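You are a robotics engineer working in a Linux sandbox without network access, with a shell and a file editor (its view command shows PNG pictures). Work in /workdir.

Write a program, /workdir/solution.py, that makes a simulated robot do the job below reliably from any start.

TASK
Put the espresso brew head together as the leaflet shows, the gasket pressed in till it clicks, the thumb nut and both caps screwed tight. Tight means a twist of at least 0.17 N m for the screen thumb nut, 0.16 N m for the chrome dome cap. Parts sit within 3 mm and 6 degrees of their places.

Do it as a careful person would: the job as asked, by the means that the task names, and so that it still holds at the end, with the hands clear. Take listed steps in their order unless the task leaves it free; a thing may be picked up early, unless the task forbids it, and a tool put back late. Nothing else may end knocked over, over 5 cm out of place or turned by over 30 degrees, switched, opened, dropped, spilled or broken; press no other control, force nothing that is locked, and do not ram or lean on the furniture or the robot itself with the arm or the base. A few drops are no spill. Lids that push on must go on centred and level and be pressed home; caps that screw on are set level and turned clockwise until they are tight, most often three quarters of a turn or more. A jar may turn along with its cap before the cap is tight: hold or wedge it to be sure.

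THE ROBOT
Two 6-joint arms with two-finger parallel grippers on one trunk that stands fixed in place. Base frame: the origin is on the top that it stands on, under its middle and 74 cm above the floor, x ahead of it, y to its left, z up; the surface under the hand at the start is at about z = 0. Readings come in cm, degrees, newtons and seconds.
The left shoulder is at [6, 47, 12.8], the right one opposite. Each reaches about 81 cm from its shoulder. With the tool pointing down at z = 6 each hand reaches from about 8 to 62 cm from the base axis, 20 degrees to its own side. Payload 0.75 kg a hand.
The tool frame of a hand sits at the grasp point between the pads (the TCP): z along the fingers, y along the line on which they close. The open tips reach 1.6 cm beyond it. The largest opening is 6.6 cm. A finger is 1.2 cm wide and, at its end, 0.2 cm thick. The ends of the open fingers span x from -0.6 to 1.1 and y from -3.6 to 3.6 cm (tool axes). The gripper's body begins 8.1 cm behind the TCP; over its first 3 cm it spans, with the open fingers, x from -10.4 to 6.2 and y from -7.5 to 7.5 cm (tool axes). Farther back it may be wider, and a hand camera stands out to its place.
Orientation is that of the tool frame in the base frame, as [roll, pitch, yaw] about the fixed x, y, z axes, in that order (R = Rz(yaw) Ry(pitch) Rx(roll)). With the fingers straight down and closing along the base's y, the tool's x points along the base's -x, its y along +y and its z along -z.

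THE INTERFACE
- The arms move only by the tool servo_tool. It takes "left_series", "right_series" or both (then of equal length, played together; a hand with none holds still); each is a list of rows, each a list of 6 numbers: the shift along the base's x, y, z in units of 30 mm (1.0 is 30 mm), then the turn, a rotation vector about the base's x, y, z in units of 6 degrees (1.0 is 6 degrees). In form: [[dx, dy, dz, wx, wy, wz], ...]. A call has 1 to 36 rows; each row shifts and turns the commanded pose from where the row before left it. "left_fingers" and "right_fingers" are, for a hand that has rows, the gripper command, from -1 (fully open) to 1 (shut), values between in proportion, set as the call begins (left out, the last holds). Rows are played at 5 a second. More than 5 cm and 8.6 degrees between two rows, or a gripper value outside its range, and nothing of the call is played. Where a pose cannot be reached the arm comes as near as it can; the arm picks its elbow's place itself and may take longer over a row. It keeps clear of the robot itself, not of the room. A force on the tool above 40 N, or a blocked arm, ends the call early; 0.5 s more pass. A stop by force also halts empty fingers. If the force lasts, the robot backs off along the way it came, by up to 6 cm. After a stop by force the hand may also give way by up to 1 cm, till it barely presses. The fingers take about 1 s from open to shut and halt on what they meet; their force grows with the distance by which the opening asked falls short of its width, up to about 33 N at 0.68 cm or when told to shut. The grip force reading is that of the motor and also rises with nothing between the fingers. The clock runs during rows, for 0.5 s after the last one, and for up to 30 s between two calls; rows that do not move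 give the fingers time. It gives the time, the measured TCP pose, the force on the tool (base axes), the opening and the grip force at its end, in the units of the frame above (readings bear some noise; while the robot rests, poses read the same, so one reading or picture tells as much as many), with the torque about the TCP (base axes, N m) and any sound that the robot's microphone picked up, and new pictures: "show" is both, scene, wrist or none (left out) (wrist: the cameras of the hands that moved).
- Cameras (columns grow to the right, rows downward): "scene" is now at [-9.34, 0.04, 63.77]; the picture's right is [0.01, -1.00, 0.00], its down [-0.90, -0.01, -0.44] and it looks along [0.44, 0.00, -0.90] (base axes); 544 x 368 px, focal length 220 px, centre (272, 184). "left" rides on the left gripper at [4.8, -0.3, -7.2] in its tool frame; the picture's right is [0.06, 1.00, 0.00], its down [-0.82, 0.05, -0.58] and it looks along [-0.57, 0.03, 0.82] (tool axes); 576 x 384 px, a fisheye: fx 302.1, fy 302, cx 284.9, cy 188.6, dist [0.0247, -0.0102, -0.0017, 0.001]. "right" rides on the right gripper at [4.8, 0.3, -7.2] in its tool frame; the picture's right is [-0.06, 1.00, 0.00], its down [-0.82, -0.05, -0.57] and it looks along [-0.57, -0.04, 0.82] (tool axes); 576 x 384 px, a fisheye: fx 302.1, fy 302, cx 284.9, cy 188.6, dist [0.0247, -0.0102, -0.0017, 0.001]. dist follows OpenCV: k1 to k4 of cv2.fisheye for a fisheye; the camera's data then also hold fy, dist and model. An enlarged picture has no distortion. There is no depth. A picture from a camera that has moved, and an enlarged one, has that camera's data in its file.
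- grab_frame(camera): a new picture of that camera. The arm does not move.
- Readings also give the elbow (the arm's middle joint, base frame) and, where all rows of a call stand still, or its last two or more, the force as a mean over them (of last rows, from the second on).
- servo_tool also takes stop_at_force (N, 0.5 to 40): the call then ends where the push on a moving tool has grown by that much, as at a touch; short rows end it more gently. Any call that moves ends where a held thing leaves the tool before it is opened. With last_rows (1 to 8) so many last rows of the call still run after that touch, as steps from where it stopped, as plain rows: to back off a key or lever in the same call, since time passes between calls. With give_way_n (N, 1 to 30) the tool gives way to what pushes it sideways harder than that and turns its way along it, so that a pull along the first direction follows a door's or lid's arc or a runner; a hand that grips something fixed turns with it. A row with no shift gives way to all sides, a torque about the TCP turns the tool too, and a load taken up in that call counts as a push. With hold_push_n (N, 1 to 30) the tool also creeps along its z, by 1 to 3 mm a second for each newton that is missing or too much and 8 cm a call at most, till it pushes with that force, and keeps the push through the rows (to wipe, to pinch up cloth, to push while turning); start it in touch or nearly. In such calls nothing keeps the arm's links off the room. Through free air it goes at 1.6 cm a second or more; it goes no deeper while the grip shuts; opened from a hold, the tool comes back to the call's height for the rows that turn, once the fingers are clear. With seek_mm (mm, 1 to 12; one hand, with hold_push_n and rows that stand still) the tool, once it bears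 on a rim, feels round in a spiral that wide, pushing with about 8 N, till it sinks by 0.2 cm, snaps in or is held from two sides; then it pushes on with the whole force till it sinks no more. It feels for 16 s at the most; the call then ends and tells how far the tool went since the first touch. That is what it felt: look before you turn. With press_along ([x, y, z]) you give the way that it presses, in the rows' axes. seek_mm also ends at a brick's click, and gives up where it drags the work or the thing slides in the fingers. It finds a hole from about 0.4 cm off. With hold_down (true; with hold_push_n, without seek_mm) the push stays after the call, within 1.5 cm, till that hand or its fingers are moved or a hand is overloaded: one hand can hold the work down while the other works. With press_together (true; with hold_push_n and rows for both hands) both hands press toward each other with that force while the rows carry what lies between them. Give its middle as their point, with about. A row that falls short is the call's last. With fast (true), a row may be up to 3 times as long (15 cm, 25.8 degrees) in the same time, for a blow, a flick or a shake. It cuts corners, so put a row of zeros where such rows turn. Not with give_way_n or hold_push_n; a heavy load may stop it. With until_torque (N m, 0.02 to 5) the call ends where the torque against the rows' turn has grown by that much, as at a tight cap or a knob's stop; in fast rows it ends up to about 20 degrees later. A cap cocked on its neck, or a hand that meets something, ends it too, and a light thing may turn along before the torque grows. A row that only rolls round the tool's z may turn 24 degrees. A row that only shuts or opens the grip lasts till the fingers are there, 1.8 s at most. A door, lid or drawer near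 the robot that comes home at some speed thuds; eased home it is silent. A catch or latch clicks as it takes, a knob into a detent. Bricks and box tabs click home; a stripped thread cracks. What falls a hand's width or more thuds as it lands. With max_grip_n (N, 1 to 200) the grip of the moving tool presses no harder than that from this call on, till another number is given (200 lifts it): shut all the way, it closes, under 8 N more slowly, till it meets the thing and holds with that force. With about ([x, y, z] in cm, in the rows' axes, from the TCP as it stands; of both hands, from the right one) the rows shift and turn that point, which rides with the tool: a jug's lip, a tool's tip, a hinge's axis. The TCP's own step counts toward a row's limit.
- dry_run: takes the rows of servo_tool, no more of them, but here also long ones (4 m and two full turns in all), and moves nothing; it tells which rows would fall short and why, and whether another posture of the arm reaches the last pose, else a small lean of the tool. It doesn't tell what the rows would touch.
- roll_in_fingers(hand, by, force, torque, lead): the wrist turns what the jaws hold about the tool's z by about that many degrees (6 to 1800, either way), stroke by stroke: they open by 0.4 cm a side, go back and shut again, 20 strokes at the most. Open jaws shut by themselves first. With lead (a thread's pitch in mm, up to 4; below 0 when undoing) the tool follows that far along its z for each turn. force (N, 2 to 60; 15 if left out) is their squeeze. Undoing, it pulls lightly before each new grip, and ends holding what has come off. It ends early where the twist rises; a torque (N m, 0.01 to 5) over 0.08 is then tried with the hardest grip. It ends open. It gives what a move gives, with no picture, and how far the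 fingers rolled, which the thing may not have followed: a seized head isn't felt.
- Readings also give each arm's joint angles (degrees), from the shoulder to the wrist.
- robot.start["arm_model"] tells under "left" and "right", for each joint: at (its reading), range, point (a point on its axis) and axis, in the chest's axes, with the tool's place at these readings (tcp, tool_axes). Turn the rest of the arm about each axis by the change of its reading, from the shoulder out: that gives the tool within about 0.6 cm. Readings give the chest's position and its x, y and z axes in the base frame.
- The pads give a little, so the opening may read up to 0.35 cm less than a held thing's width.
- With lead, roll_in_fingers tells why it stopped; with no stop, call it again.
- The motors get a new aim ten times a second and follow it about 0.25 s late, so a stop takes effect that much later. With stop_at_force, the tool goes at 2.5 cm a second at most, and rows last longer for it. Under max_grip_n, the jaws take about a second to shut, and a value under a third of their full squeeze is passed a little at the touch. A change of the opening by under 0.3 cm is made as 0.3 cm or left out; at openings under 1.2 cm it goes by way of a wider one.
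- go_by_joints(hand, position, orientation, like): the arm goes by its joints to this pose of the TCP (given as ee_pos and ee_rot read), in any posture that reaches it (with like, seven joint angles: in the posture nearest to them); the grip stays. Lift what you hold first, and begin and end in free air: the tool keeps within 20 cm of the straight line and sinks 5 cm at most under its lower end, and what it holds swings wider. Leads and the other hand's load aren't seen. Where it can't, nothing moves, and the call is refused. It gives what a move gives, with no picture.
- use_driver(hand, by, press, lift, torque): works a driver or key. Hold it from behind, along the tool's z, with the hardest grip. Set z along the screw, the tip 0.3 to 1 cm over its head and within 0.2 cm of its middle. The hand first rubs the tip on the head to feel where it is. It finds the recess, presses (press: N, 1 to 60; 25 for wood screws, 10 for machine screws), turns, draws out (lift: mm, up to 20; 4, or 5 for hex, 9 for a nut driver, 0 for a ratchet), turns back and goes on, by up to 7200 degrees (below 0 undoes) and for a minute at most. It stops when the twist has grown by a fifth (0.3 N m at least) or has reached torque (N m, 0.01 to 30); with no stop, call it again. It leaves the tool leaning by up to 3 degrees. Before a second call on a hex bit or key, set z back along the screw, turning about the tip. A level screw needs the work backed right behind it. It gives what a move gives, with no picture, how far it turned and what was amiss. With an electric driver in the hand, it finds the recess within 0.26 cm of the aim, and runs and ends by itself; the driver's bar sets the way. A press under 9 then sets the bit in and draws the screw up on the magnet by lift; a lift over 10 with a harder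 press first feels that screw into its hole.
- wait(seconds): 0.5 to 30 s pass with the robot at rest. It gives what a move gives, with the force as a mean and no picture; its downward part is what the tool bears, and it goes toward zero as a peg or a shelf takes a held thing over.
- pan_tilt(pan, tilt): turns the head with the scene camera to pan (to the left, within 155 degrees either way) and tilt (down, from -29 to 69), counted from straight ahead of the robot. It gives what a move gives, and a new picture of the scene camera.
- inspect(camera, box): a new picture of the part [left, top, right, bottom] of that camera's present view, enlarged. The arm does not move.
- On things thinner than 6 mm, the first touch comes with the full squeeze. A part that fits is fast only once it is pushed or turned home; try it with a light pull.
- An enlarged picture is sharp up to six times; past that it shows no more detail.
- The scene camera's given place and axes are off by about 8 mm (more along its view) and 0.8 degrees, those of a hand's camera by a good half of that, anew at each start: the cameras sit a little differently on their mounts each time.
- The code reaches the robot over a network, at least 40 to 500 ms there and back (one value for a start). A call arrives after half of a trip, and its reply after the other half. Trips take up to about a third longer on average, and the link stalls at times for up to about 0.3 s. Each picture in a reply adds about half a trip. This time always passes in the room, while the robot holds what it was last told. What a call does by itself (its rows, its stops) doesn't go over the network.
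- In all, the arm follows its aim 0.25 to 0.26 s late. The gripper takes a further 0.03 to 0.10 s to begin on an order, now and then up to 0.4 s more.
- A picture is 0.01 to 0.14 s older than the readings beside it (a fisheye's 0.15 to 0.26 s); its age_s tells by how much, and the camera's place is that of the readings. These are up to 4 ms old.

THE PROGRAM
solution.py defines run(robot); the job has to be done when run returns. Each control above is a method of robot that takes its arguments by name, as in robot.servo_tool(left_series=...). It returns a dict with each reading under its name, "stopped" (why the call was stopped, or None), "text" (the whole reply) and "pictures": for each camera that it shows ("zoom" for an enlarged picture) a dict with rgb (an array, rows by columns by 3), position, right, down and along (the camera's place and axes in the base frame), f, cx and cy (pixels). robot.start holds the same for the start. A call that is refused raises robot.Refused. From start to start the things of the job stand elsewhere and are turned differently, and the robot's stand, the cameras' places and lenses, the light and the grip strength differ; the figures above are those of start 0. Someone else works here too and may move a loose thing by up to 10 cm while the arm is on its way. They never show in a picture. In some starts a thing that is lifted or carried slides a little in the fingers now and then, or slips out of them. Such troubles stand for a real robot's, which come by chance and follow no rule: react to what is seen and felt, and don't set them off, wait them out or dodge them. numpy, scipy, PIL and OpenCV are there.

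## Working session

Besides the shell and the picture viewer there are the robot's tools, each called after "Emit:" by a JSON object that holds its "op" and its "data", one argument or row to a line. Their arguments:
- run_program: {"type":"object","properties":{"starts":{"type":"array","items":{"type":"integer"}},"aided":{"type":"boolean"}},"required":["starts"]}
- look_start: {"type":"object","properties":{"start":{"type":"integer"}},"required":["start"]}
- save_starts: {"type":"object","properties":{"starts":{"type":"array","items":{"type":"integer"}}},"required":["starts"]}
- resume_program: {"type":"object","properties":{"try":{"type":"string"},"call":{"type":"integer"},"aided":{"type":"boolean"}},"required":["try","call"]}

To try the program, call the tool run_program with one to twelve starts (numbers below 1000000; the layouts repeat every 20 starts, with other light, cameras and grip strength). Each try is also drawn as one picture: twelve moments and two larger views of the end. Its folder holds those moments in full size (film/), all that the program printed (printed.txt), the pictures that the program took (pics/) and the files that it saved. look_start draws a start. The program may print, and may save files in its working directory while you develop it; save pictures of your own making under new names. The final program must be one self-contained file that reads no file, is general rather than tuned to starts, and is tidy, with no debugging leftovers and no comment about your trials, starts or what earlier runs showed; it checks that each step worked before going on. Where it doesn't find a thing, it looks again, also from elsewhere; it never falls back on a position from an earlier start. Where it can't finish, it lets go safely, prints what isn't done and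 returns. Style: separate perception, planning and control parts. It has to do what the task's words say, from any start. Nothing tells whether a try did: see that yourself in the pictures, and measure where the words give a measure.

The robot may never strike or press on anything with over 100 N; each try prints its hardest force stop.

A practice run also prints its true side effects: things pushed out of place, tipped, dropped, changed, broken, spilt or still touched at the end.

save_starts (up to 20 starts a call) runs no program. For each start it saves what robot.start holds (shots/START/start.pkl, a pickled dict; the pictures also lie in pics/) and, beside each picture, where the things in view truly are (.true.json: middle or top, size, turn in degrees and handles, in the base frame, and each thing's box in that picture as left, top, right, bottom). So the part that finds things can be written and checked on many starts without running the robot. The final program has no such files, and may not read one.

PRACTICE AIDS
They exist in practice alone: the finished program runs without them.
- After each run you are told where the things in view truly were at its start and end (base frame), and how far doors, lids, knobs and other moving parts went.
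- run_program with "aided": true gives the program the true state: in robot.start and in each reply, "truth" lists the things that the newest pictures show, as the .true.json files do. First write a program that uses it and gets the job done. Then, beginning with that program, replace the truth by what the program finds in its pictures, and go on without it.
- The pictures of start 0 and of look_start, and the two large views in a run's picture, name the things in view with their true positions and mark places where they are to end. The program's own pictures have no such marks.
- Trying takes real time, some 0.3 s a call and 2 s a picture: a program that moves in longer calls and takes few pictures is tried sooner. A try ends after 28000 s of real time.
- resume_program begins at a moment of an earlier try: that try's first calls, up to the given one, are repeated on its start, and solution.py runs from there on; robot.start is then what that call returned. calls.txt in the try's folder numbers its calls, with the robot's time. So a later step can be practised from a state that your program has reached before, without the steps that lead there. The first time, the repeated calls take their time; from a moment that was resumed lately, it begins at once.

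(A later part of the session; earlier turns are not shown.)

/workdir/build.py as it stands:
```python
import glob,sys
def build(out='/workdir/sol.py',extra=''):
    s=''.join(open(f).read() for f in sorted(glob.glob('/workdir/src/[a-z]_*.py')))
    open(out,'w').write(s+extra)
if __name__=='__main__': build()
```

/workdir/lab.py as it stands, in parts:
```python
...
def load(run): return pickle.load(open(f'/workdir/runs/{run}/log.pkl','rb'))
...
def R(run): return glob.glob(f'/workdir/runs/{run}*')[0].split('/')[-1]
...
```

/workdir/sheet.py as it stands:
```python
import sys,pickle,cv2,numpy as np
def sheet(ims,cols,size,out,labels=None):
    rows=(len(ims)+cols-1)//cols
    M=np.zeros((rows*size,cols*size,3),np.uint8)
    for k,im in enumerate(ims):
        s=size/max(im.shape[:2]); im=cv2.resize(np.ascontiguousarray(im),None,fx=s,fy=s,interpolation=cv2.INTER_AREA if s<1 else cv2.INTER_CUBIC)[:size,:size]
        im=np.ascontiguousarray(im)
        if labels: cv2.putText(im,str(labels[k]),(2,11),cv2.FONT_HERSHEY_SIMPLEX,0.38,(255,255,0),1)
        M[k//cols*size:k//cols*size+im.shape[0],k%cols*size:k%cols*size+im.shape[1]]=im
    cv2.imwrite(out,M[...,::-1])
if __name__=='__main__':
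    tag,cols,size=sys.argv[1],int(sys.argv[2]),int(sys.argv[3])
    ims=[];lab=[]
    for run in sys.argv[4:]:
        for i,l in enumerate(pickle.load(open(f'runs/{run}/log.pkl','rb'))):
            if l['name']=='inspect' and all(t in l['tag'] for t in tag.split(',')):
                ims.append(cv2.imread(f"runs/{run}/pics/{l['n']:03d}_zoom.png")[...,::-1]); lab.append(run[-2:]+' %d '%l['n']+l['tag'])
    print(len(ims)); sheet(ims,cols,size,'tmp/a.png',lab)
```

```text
truly, at the start (base frame, cm): brew head body middle [28.8, -11.0, 4.1], turned -90.0 degrees; brass diffuser middle [38.2, 23.7, 0.8], turned -8.0 degrees; shower screen middle [22.6, 23.8, 0.6], turned -63.0 degrees; brass valve pin middle [48.0, -33.7, 2.0], turned 158.0 degrees; valve spring middle [41.9, -30.5, 1.2], turned 25.0 degrees; blue jet filter middle [12.0, -26.2, 2.0], turned 121.0 degrees; group gasket middle [27.3, 11.8, 0.8], turned 114.0 degrees; screen thumb nut middle [10.8, -0.5, 0.7], turned -118.0 degrees; chrome dome cap middle [40.7, -9.0, 1.7], turned 116.0 degrees; chrome dome cap middle [35.8, -40.5, 1.7], turned -115.0 degrees; leaflet middle [58.9, -4.4, 13.3], turned -103.0 degrees
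truly, at the end (base frame, cm): brew head body middle [28.1, -12.1, 4.1], turned -87.0 degrees; brass diffuser middle [27.8, -6.5, 6.0], turned -52.0 degrees; shower screen middle [27.8, -6.5, 6.4], turned -138.0 degrees; brass valve pin middle [48.0, -33.7, 2.0], turned 158.0 degrees; valve spring middle [41.9, -30.5, 1.2], turned 25.0 degrees; blue jet filter middle [12.0, -26.2, 2.0], turned 121.0 degrees; group gasket middle [27.8, -6.6, 6.0], turned 121.0 degrees; screen thumb nut middle [27.8, -6.6, 7.7], turned -153.0 degrees; chrome dome cap middle [40.7, -9.0, 1.7], turned 116.0 degrees; chrome dome cap middle [35.8, -40.5, 1.7], turned -115.0 degrees
 twist -0.15 F [-1.3, -1.3, 0.2] gap 2.24
  335 onbody 0.74 [-0.02 -0.14 -0.07] at 7.00 tilt 0.3 T[28.8, -5.5] z[7.0, 8.4] tilt0
  351 tighten False target 0.31 [0.14, 0.21, 0.19, 0.11, 0.16, 0.02, 0.06, 0.1, 0.15, 0.23] gap 2.21
  353 stroke 2/266 True twist -0.24 F [1.5, 1.7, 6.2] gap 2.21
  357 onbody 0.39 [-0.15 -0.22  0.25] at 7.00 tilt 0.6 T[28.8, -5.5] z[7.0, 8.4] tilt0
  375 tighten False target 0.31 [0.26, 0.23, 0.22, 0.19, 0.13, 0.03, 0.06, 0.05, 0.16, 0.15] gap 1.92
   !! call 376 play<relax<stroke<screw ['stopped in row 3 (right hand): the held thing left the tool; the commanded pose is now the measured one']
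  377 stroke 272/273 False twist -0.02 F [2.1, 4.3, 1.2] gap 0.0
  382 onbody 0.27 None at 7.00  T[27.8, -6.6] z[7.0, 8.4] tilt0
Stopped at 'thumb nut on the stud': it is no longer on its thread.
Not done: thumb nut on the stud; pin into the middle port; spring over the pin; filter into the end port; cap on the middle port; cap on the end port
                                                                                                                                                                                                                                                                                                                                                                                                                                                                                                                                                                                                                                                                                                                                                                                                                                                                                                                                                                                                                                                                                                                                                                                                                                                                                                                                                                                                                                                                                                                                                            calls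 385 pics 61 cpu 38

start 5: the program ran to its end; ended at 348 s after 255 calls; force stops 0; side effects: none; picture: runs/031_start5/film.png
truly, at the start (base frame, cm): brew head body middle [42.4, 0.9, 4.1], turned -91.0 degrees; brass diffuser middle [38.2, 29.3, 0.8], turned 82.0 degrees; shower screen middle [20.1, 35.2, 0.6], turned -149.0 degrees; brass valve pin middle [39.0, -36.6, 2.0], turned 63.0 degrees; valve spring middle [12.5, -35.9, 1.2], turned -20.0 degrees; blue jet filter middle [22.4, -16.1, 2.0], turned -85.0 degrees; group gasket middle [23.8, 21.1, 0.8], turned 71.0 degrees; screen thumb nut middle [59.9, 15.8, 0.7], turned -101.0 degrees; chrome dome cap middle [26.7, -10.2, 1.7], turned 116.0 degrees; chrome dome cap middle [44.1, -17.4, 1.7], turned 5.0 degrees; leaflet middle [66.4, -12.3, 13.3], turned -75.0 degrees
truly, at the end (base frame, cm): brew head body middle [42.4, 0.9, 4.1], turned -91.0 degrees; brass diffuser middle [42.5, 6.4, 6.0], turned 61.0 degrees; shower screen middle [42.5, 6.3, 6.4], turned -143.0 degrees; brass valve pin middle [39.0, -36.6, 2.0], turned 63.0 degrees; valve spring middle [12.5, -35.9, 1.2], turned -20.0 degrees; blue jet filter middle [22.4, -16.1, 2.0], turned -85.0 degrees; group gasket middle [40.8, 5.5, 7.2], turned 82.0 degrees; screen thumb nut middle [59.9, 15.8, 0.7], turned -101.0 degrees; chrome dome cap middle [26.7, -10.2, 1.7], turned 116.0 degrees; chrome dome cap middle [44.1, -17.4, 1.7], turned 5.0 degrees
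cost 0.7
  190 part 0.91 [26.94  6.87 -0.17] T[26.9, 6.8] z[0.0, 1.5] tilt0
  193 part 0.90 [26.94  6.89 -0.15] T[26.9, 6.8] z[0.0, 1.5] tilt0
  198 load 0.92 gap 0.42 top [ 0.29 -2.48  0.96] axis [0.4 0.2] foot [26.96  6.87 -0.13] T[26.9, 6.8] z[0.0, 1.5] tilt0
  201 load 0.89 gap 0.42 top [ 0.29 -2.48  0.97] axis [0.5 0.2] foot [42.33  6.54 10.39] T[42.2, 6.4] z[10.6, 12.1] tilt1
  205 body NONE T[42.4, 0.9] z[0.0, 8.1] tilt0 yaw-91.0
   !! call 207 play<follow<travel<hover ['stopped in row 7 (left hand): the held thing left the tool; the commanded pose is now the measured one']
  207 load LOST gap 0.0
gasket round the screen: the group gasket is not in the fingers
  207 SEARCH group gasket [44.57  7.99 14.65]
Stopped at 'gasket round the screen': no group gasket was found within reach.
Not done: gasket round the screen; thumb nut on the stud; pin into the middle port; spring over the pin; filter into the end port; cap on the middle port; cap on the end port
                                                                                                                                                                                                                                                                                                                                                                                                                                                                                                                                                                                                                                                                                                                                                                                                                                                                                                                                                                                                                                                                                                                                                                                                                                                                                                                                                                                                                                                                                 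                                                                           calls 255 pics 67 cpu 35

start 9: the program crashed; ended at 946 s after 705 calls; force stops 0; side effects: none; picture: runs/031_start9/film.png
truly, at the start (base frame, cm): brew head body middle [33.2, 1.8, 4.1], turned 2.0 degrees; brass diffuser middle [17.2, 21.2, 0.8], turned -33.0 degrees; shower screen middle [25.2, 25.4, 0.6], turned -83.0 degrees; brass valve pin middle [28.5, -9.4, 2.0], turned 37.0 degrees; valve spring middle [42.0, -10.3, 1.2], turned 39.0 degrees; blue jet filter middle [40.9, -32.7, 2.0], turned 130.0 degrees; group gasket middle [13.6, 1.3, 0.8], turned -156.0 degrees; screen thumb nut middle [39.7, 22.5, 0.7], turned -98.0 degrees; chrome dome cap middle [30.1, -31.4, 1.7], turned -54.0 degrees; chrome dome cap middle [45.9, -20.4, 1.7], turned -36.0 degrees; leaflet middle [61.5, 5.6, 13.3], turned -95.0 degrees
truly, at the end (base frame, cm): brew head body middle [33.2, 1.8, 4.1], turned 2.0 degrees; brass diffuser middle [27.7, 1.6, 6.0], turned -27.0 degrees; shower screen middle [27.7, 1.6, 6.4], turned 49.0 degrees; brass valve pin middle [35.4, 1.9, 7.0], turned 47.0 degrees; valve spring middle [35.4, 1.8, 7.8], turned 69.0 degrees; blue jet filter middle [40.9, -32.7, 2.0], turned 130.0 degrees; group gasket middle [27.7, 1.5, 6.0], turned -80.0 degrees; screen thumb nut middle [27.7, 1.5, 7.7], turned -79.0 degrees; chrome dome cap middle [30.1, -31.4, 1.7], turned -54.0 degrees; chrome dome cap middle [45.9, -20.4, 1.7], turned -36.0 degrees; leaflet middle [61.5, 5.6, 13.3], turned -95.0 degrees
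                                                                                                                                                                                                                                                                                                                                                                                                                                                                                                                                                                                                                                                                                                                                                                                                                                                                                                                                                                                                                                                                                                                                                                                                                                             calls 705 pics 169 cpu 120
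Traceback (most recent call last):
  File "solution.py", line 3, in run
    def run(robot): devrun.main(robot)
                    ~~~~~~~~~~~^^^^^^^
  File "/workdir/devrun.py", line 108, in main
    if resume is None and stop==99: return sol.run(r)
                                           ~~~~~~~^^^
  File "/workdir/sol.py", line 1775, in run
    assembler.do(step)
    ~~~~~~~~~~~~^^^^^^
  File "/workdir/devrun.py", line 66, in g
    try: out=f(*a,**k)
             ~^^^^^^^^
  File "/workdir/sol.py", line 1589, in do
    self.check_seat(hand, step)
    ~~~~~~~~~~~~~~~^^^^^^^^^^^^
  File "/workdir/sol.py", line 1700, in check_seat
    part = self.shop.see_on_body(hand, step.kind, body, step.foot(step.seat))
  File "/workdir/devrun.py", line 66, in g
    try: out=f(*a,**k)
             ~^^^^^^^^
  File "/workdir/sol.py", line 1551, in see_on_body
    guess = body @ pose(foot)
            ~~~~~^~~~~~~~~~~~
ValueError: matmul: Input operand 0 does not have enough dimensions (has 0, gufunc core with signature (n?,k),(k,m?)->(n?,m?) requires 1)

start 18: the program ran to its end; ended at 259 s after 141 calls; force stops 0; side effects: none; picture: runs/031_start18/film.png
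truly, at the start (base frame, cm): brew head body middle [36.2, 7.8, 4.1], turned 118.0 degrees; brass diffuser middle [9.8, 29.4, 0.8], turned -13.0 degrees; shower screen middle [17.9, 36.6, 0.6], turned 64.0 degrees; brass valve pin middle [45.3, -19.6, 2.0], turned 152.0 degrees; valve spring middle [20.4, -34.3, 1.2], turned -55.0 degrees; blue jet filter middle [43.5, -14.8, 2.0], turned -159.0 degrees; group gasket middle [20.5, 26.6, 0.8], turned -109.0 degrees; screen thumb nut middle [41.0, 31.1, 0.7], turned -8.0 degrees; chrome dome cap middle [37.6, -20.3, 1.7], turned 168.0 degrees; chrome dome cap middle [14.4, -17.4, 1.7], turned -142.0 degrees; leaflet middle [67.6, 7.4, 13.3], turned -90.0 degrees
truly, at the end (base frame, cm): brew head body middle [36.2, 7.8, 4.1], turned 118.0 degrees; brass diffuser middle [38.8, 2.9, 6.0], turned 18.0 degrees; shower screen middle [38.9, 2.8, 7.6], turned 83.0 degrees; brass valve pin middle [45.3, -19.6, 2.0], turned 152.0 degrees; valve spring middle [20.4, -34.3, 1.2], turned -55.0 degrees; blue jet filter middle [43.5, -14.8, 2.0], turned -159.0 degrees; group gasket middle [20.5, 26.6, 0.8], turned -109.0 degrees; screen thumb nut middle [41.0, 31.1, 0.7], turned -8.0 degrees; chrome dome cap middle [37.6, -20.3, 1.7], turned 168.0 degrees; chrome dome cap middle [14.4, -17.4, 1.7], turned -142.0 degrees
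98 36.75 -0.11] T[17.9, 36.6] z[0.0, 1.2] tilt0
  115 part 0.79 [16.92 36.83 -0.1 ] T[17.9, 36.6] z[0.0, 1.2] tilt0
  119 load 0.76 gap 4.37 top [0.21 0.   0.85] axis [-0.3 -0.1] foot [16.93 36.83 -0.1 ] T[17.9, 36.6] z[0.0, 1.2] tilt0
  122 load 0.79 gap 4.37 top [0.25 0.   0.84] axis [1.6 0. ] foot [38.35  3.    9.55] T[39.0, 2.9] z[9.6, 10.8] tilt1
  123 body [1.   0.79] [40, 298] [35.61  7.89  0.04] yaw 118.1 tilt 0.1 T[36.2, 7.8] z[0.0, 8.1] tilt0 yaw118.0
  135 lowered left 0.96 miss [-0.04  0.06] push 0.9
  138 body [1.   0.73] [88, 650] [35.61  7.93  0.02] yaw 117.9 tilt 0.1 T[36.2, 7.8] z[0.0, 8.1] tilt0 yaw118.0
  139 onbody 0.40 [-0.32 -0.2   0.34] at 5.80 tilt 1.1 T[38.9, 2.8] z[6.3, 8.9] tilt13
Stopped at 'screen on the stud': it does not sit in its place.
Not done: screen on the stud; gasket round the screen; thumb nut on the stud; pin into the middle port; spring over the pin; filter into the end port; cap on the middle port; cap on the end port
                                                                                                                                                                                                                                                                                                                                                                                                                                                                                                                                                                                                                                                                                                                                                                                                                                                                                                                                                                                                                                                                                                                                                                                                                                                                                                                                                                                                                                                                                 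                                                                           calls 141 pics 32 cpu 23

start 19: the program ran to its end; ended at 566 s after 418 calls; force stops 0; side effects: none; picture: runs/031_start19/film.png
truly, at the start (base frame, cm): brew head body middle [28.3, 3.0, 4.1], turned 109.0 degrees; brass diffuser middle [31.4, 25.2, 0.8], turned 50.0 degrees; shower screen middle [40.8, 36.8, 0.6], turned -113.0 degrees; brass valve pin middle [40.7, -22.8, 2.0], turned -177.0 degrees; valve spring middle [10.5, -12.7, 1.2], turned 30.0 degrees; blue jet filter middle [54.9, -10.2, 2.0], turned 174.0 degrees; group gasket middle [47.6, 15.1, 0.8], turned -87.0 degrees; screen thumb nut middle [25.8, 35.8, 0.7], turned 152.0 degrees; chrome dome cap middle [47.4, -37.2, 1.7], turned -95.0 degrees; chrome dome cap middle [40.5, -38.3, 1.7], turned 50.0 degrees; leaflet middle [70.7, 8.6, 13.3], turned -93.0 degrees
truly, at the end (base frame, cm): brew head body middle [28.3, 3.0, 4.1], turned 109.0 degrees; brass diffuser middle [30.1, -2.3, 6.0], turned 43.0 degrees; shower screen middle [30.1, -2.3, 6.4], turned 140.0 degrees; brass valve pin middle [40.7, -22.8, 2.0], turned -177.0 degrees; valve spring middle [10.5, -12.7, 1.2], turned 30.0 degrees; blue jet filter middle [54.9, -10.2, 2.0], turned 174.0 degrees; group gasket middle [30.1, -2.2, 6.0], turned -115.0 degrees; screen thumb nut middle [17.7, 36.0, 1.1], turned 74.0 degrees; chrome dome cap middle [47.4, -37.2, 1.7], turned -95.0 degrees; chrome dome cap middle [40.5, -38.3, 1.7], turned 50.0 degrees
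the arm would meet the robot's body; short by 2.3 cm and 0.0 degrees; 
   dry 408 would_clear<way_to<can_work_at<is_promising<fetch  row 17, 18, 19, 20, 21 (row 17: the arm would meet the robot's body; short by 2.3 cm and 0.0 degrees; 
   dry 409 would_clear<way_to<can_work_at<is_promising<fetch  row 17, 18, 19, 20, 21 (row 17: the arm would meet the robot's body; short by 2.3 cm and 0.0 degrees; 
   dry 410 would_clear<way_to<can_work_at<is_promising<fetch  row 17, 18, 19, 20, 21 (row 17: the arm would meet the robot's body; short by 2.3 cm and 0.0 degrees; 
 411 take left thumb nut [17.51 36.11  0.  ] RELAY twist -15 lean -8 cost 5.9
  416 part 0.23 SETBACK T[17.7, 36.0] z[0.0, 2.3] tilt90
thumb nut on the stud: the thumb nut is not where it was seen
Stopped at 'thumb nut on the stud': too many attempts failed.
Not done: thumb nut on the stud; pin into the middle port; spring over the pin; filter into the end port; cap on the middle port; cap on the end port
                                                                                                                                                                                                                                                                                                                                                                                                                                                                                                                                                                                                                                                                                                                                                                                                                                                                                                                                                                                                                                                                                                                                                                                                                                                                                                                                                                                                                                                                                 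                                                                           calls 418 pics 83 cpu 95

start 10: the program crashed; ended at 1140 s after 665 calls; force stops 0; side effects: none; picture: runs/031_start10/film.png
truly, at the start (base frame, cm): brew head body middle [22.6, 2.8, 4.1], turned -103.0 degrees; brass diffuser middle [22.6, 26.2, 0.8], turned -162.0 degrees; shower screen middle [15.1, 24.4, 0.6], turned -108.0 degrees; brass valve pin middle [28.7, -34.2, 2.0], turned 132.0 degrees; valve spring middle [27.6, -24.9, 1.2], turned -178.0 degrees; blue jet filter middle [32.8, -15.2, 2.0], turned 18.0 degrees; group gasket middle [41.6, 39.8, 0.8], turned -68.0 degrees; screen thumb nut middle [45.3, -2.4, 0.7], turned 58.0 degrees; chrome dome cap middle [42.7, -36.9, 1.7], turned 42.0 degrees; chrome dome cap middle [5.6, -21.8, 1.7], turned 85.0 degrees; leaflet middle [60.9, 9.5, 13.3], turned -86.0 degrees
truly, at the end (base frame, cm): brew head body middle [22.6, 2.8, 4.1], turned -103.0 degrees; brass diffuser middle [23.9, 8.2, 6.0], turned -172.0 degrees; shower screen middle [23.9, 8.2, 6.4], turned -46.0 degrees; brass valve pin middle [22.2, 0.7, 7.0], turned 174.0 degrees; valve spring middle [22.1, 0.7, 7.8], turned -139.0 degrees; blue jet filter middle [20.8, -4.9, 7.0], turned 38.0 degrees; group gasket middle [23.9, 8.2, 6.0], turned -94.0 degrees; screen thumb nut middle [23.9, 8.2, 7.7], turned 27.0 degrees; chrome dome cap middle [22.1, 0.7, 8.3], turned 96.0 degrees; chrome dome cap middle [5.6, -21.8, 1.7], turned 85.0 degrees; leaflet middle [60.9, 9.5, 13.3], turned -86.0 degrees
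                                                                                                                                                                                                                                                                                                                                                                                                                                                                                                                                                                                                                                                                                                                                                                                                                                                                                                                                                                                                                                                                                                                                                                                                                                              calls 665 pics 124 cpu 92
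Traceback (most recent call last):
  File "solution.py", line 3, in run
    def run(robot): devrun.main(robot)
                    ~~~~~~~~~~~^^^^^^^
  File "/workdir/devrun.py", line 108, in main
    if resume is None and stop==99: return sol.run(r)
                                           ~~~~~~~^^^
  File "/workdir/sol.py", line 1775, in run
    assembler.do(step)
    ~~~~~~~~~~~~^^^^^^
  File "/workdir/devrun.py", line 66, in g
    try: out=f(*a,**k)
             ~^^^^^^^^
  File "/workdir/sol.py", line 1589, in do
    self.check_seat(hand, step)
    ~~~~~~~~~~~~~~~^^^^^^^^^^^^
  File "/workdir/sol.py", line 1700, in check_seat
    part = self.shop.see_on_body(hand, step.kind, body, step.foot(step.seat))
  File "/workdir/devrun.py", line 66, in g
    try: out=f(*a,**k)
             ~^^^^^^^^
  File "/workdir/sol.py", line 1551, in see_on_body
    guess = body @ pose(foot)
            ~~~~~^~~~~~~~~~~~
ValueError: matmul: Input operand 0 does not have enough dimensions (has 0, gufunc core with signature (n?,k),(k,m?)->(n?,m?) requires 1)

start 15: the program ran to its end; ended at 665 s after 403 calls; force stops 0; side effects: none; picture: runs/031_start15/film.png
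truly, at the start (base frame, cm): brew head body middle [21.9, -4.3, 4.1], turned -125.0 degrees; brass diffuser middle [43.9, -0.3, 0.8], turned -84.0 degrees; shower screen middle [31.0, 31.5, 0.6], turned 75.0 degrees; brass valve pin middle [30.8, -37.2, 2.0], turned -66.0 degrees; valve spring middle [47.2, -9.8, 1.2], turned 58.0 degrees; blue jet filter middle [37.2, -25.9, 2.0], turned 45.0 degrees; group gasket middle [44.3, 15.6, 0.8], turned 147.0 degrees; screen thumb nut middle [24.8, 21.5, 0.7], turned 96.0 degrees; chrome dome cap middle [48.0, -28.7, 1.7], turned -147.0 degrees; chrome dome cap middle [38.4, -34.8, 1.7], turned -9.0 degrees; leaflet middle [63.1, -2.5, 13.3], turned -82.0 degrees
truly, at the end (base frame, cm): brew head body middle [21.9, -4.2, 4.1], turned -125.0 degrees; brass diffuser middle [24.9, 0.3, 6.0], turned 14.0 degrees; shower screen middle [24.9, 0.4, 6.4], turned 64.0 degrees; brass valve pin middle [30.8, -37.2, 2.0], turned -66.0 degrees; valve spring middle [47.2, -9.8, 1.2], turned 58.0 degrees; blue jet filter middle [37.2, -25.9, 2.0], turned 45.0 degrees; group gasket middle [25.0, 0.4, 6.0], turned 43.0 degrees; screen thumb nut middle [25.0, 0.4, 7.7], turned 98.0 degrees; chrome dome cap middle [48.0, -28.7, 1.7], turned -147.0 degrees; chrome dome cap middle [38.4, -34.8, 1.7], turned -9.0 degrees
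/273 True twist -0.03 F [0.1, 0.3, 6.3] gap 2.23
  317 onbody 0.75 [-0.1  -0.15 -0.03] at 7.00 tilt 0.7 T[25.0, 0.4] z[7.0, 8.4] tilt0
  335 tighten False target 0.30 [-0.04, 0.0, 0.05, 0.05, 0.03, 0.05, 0.05, 0.03, 0.05, 0.06] gap 2.29
  337 stroke 18/273 True twist -0.12 F [-1.1, 0.0, 0.9] gap 2.29
  341 onbody 0.81 [ 0.04 -0.05 -0.06] at 7.00 tilt 1.1 T[25.0, 0.4] z[7.0, 8.4] tilt0
  351 tighten True target 0.30 [0.17, 0.16, 0.25, 0.27, 0.31, 0.35] gap 2.2
  354 body [0.99 0.73] [72, 798] [21.98 -3.94  0.03] yaw -124.9 tilt 0.8 T[21.9, -4.2] z[0.0, 8.1] tilt0 yaw-125.0
  355 onbody 0.81 [ 0.01  0.02 -0.06] at 7.00 tilt 0.4 T[25.0, 0.4] z[7.0, 8.4] tilt0
== CK 4 call 355 t 585.7 cpu 42
STEP 4 pin into the middle port
  355 SEARCH valve pin [25.1   0.76 11.9 ]
Stopped at 'pin into the middle port': no valve pin was found within reach.
Not done: pin into the middle port; spring over the pin; filter into the end port; cap on the middle port; cap on the end port
                                                                                                                                                                                                                                                                                                                                                                                                                                                                                                                                                                                                                                                                                                                                                                                                                                                                                                                                                                                                                                                                                                                                                                                                                                                                                                                                                                                                                                                                                 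                                                                           calls 403 pics 72 cpu 46
```

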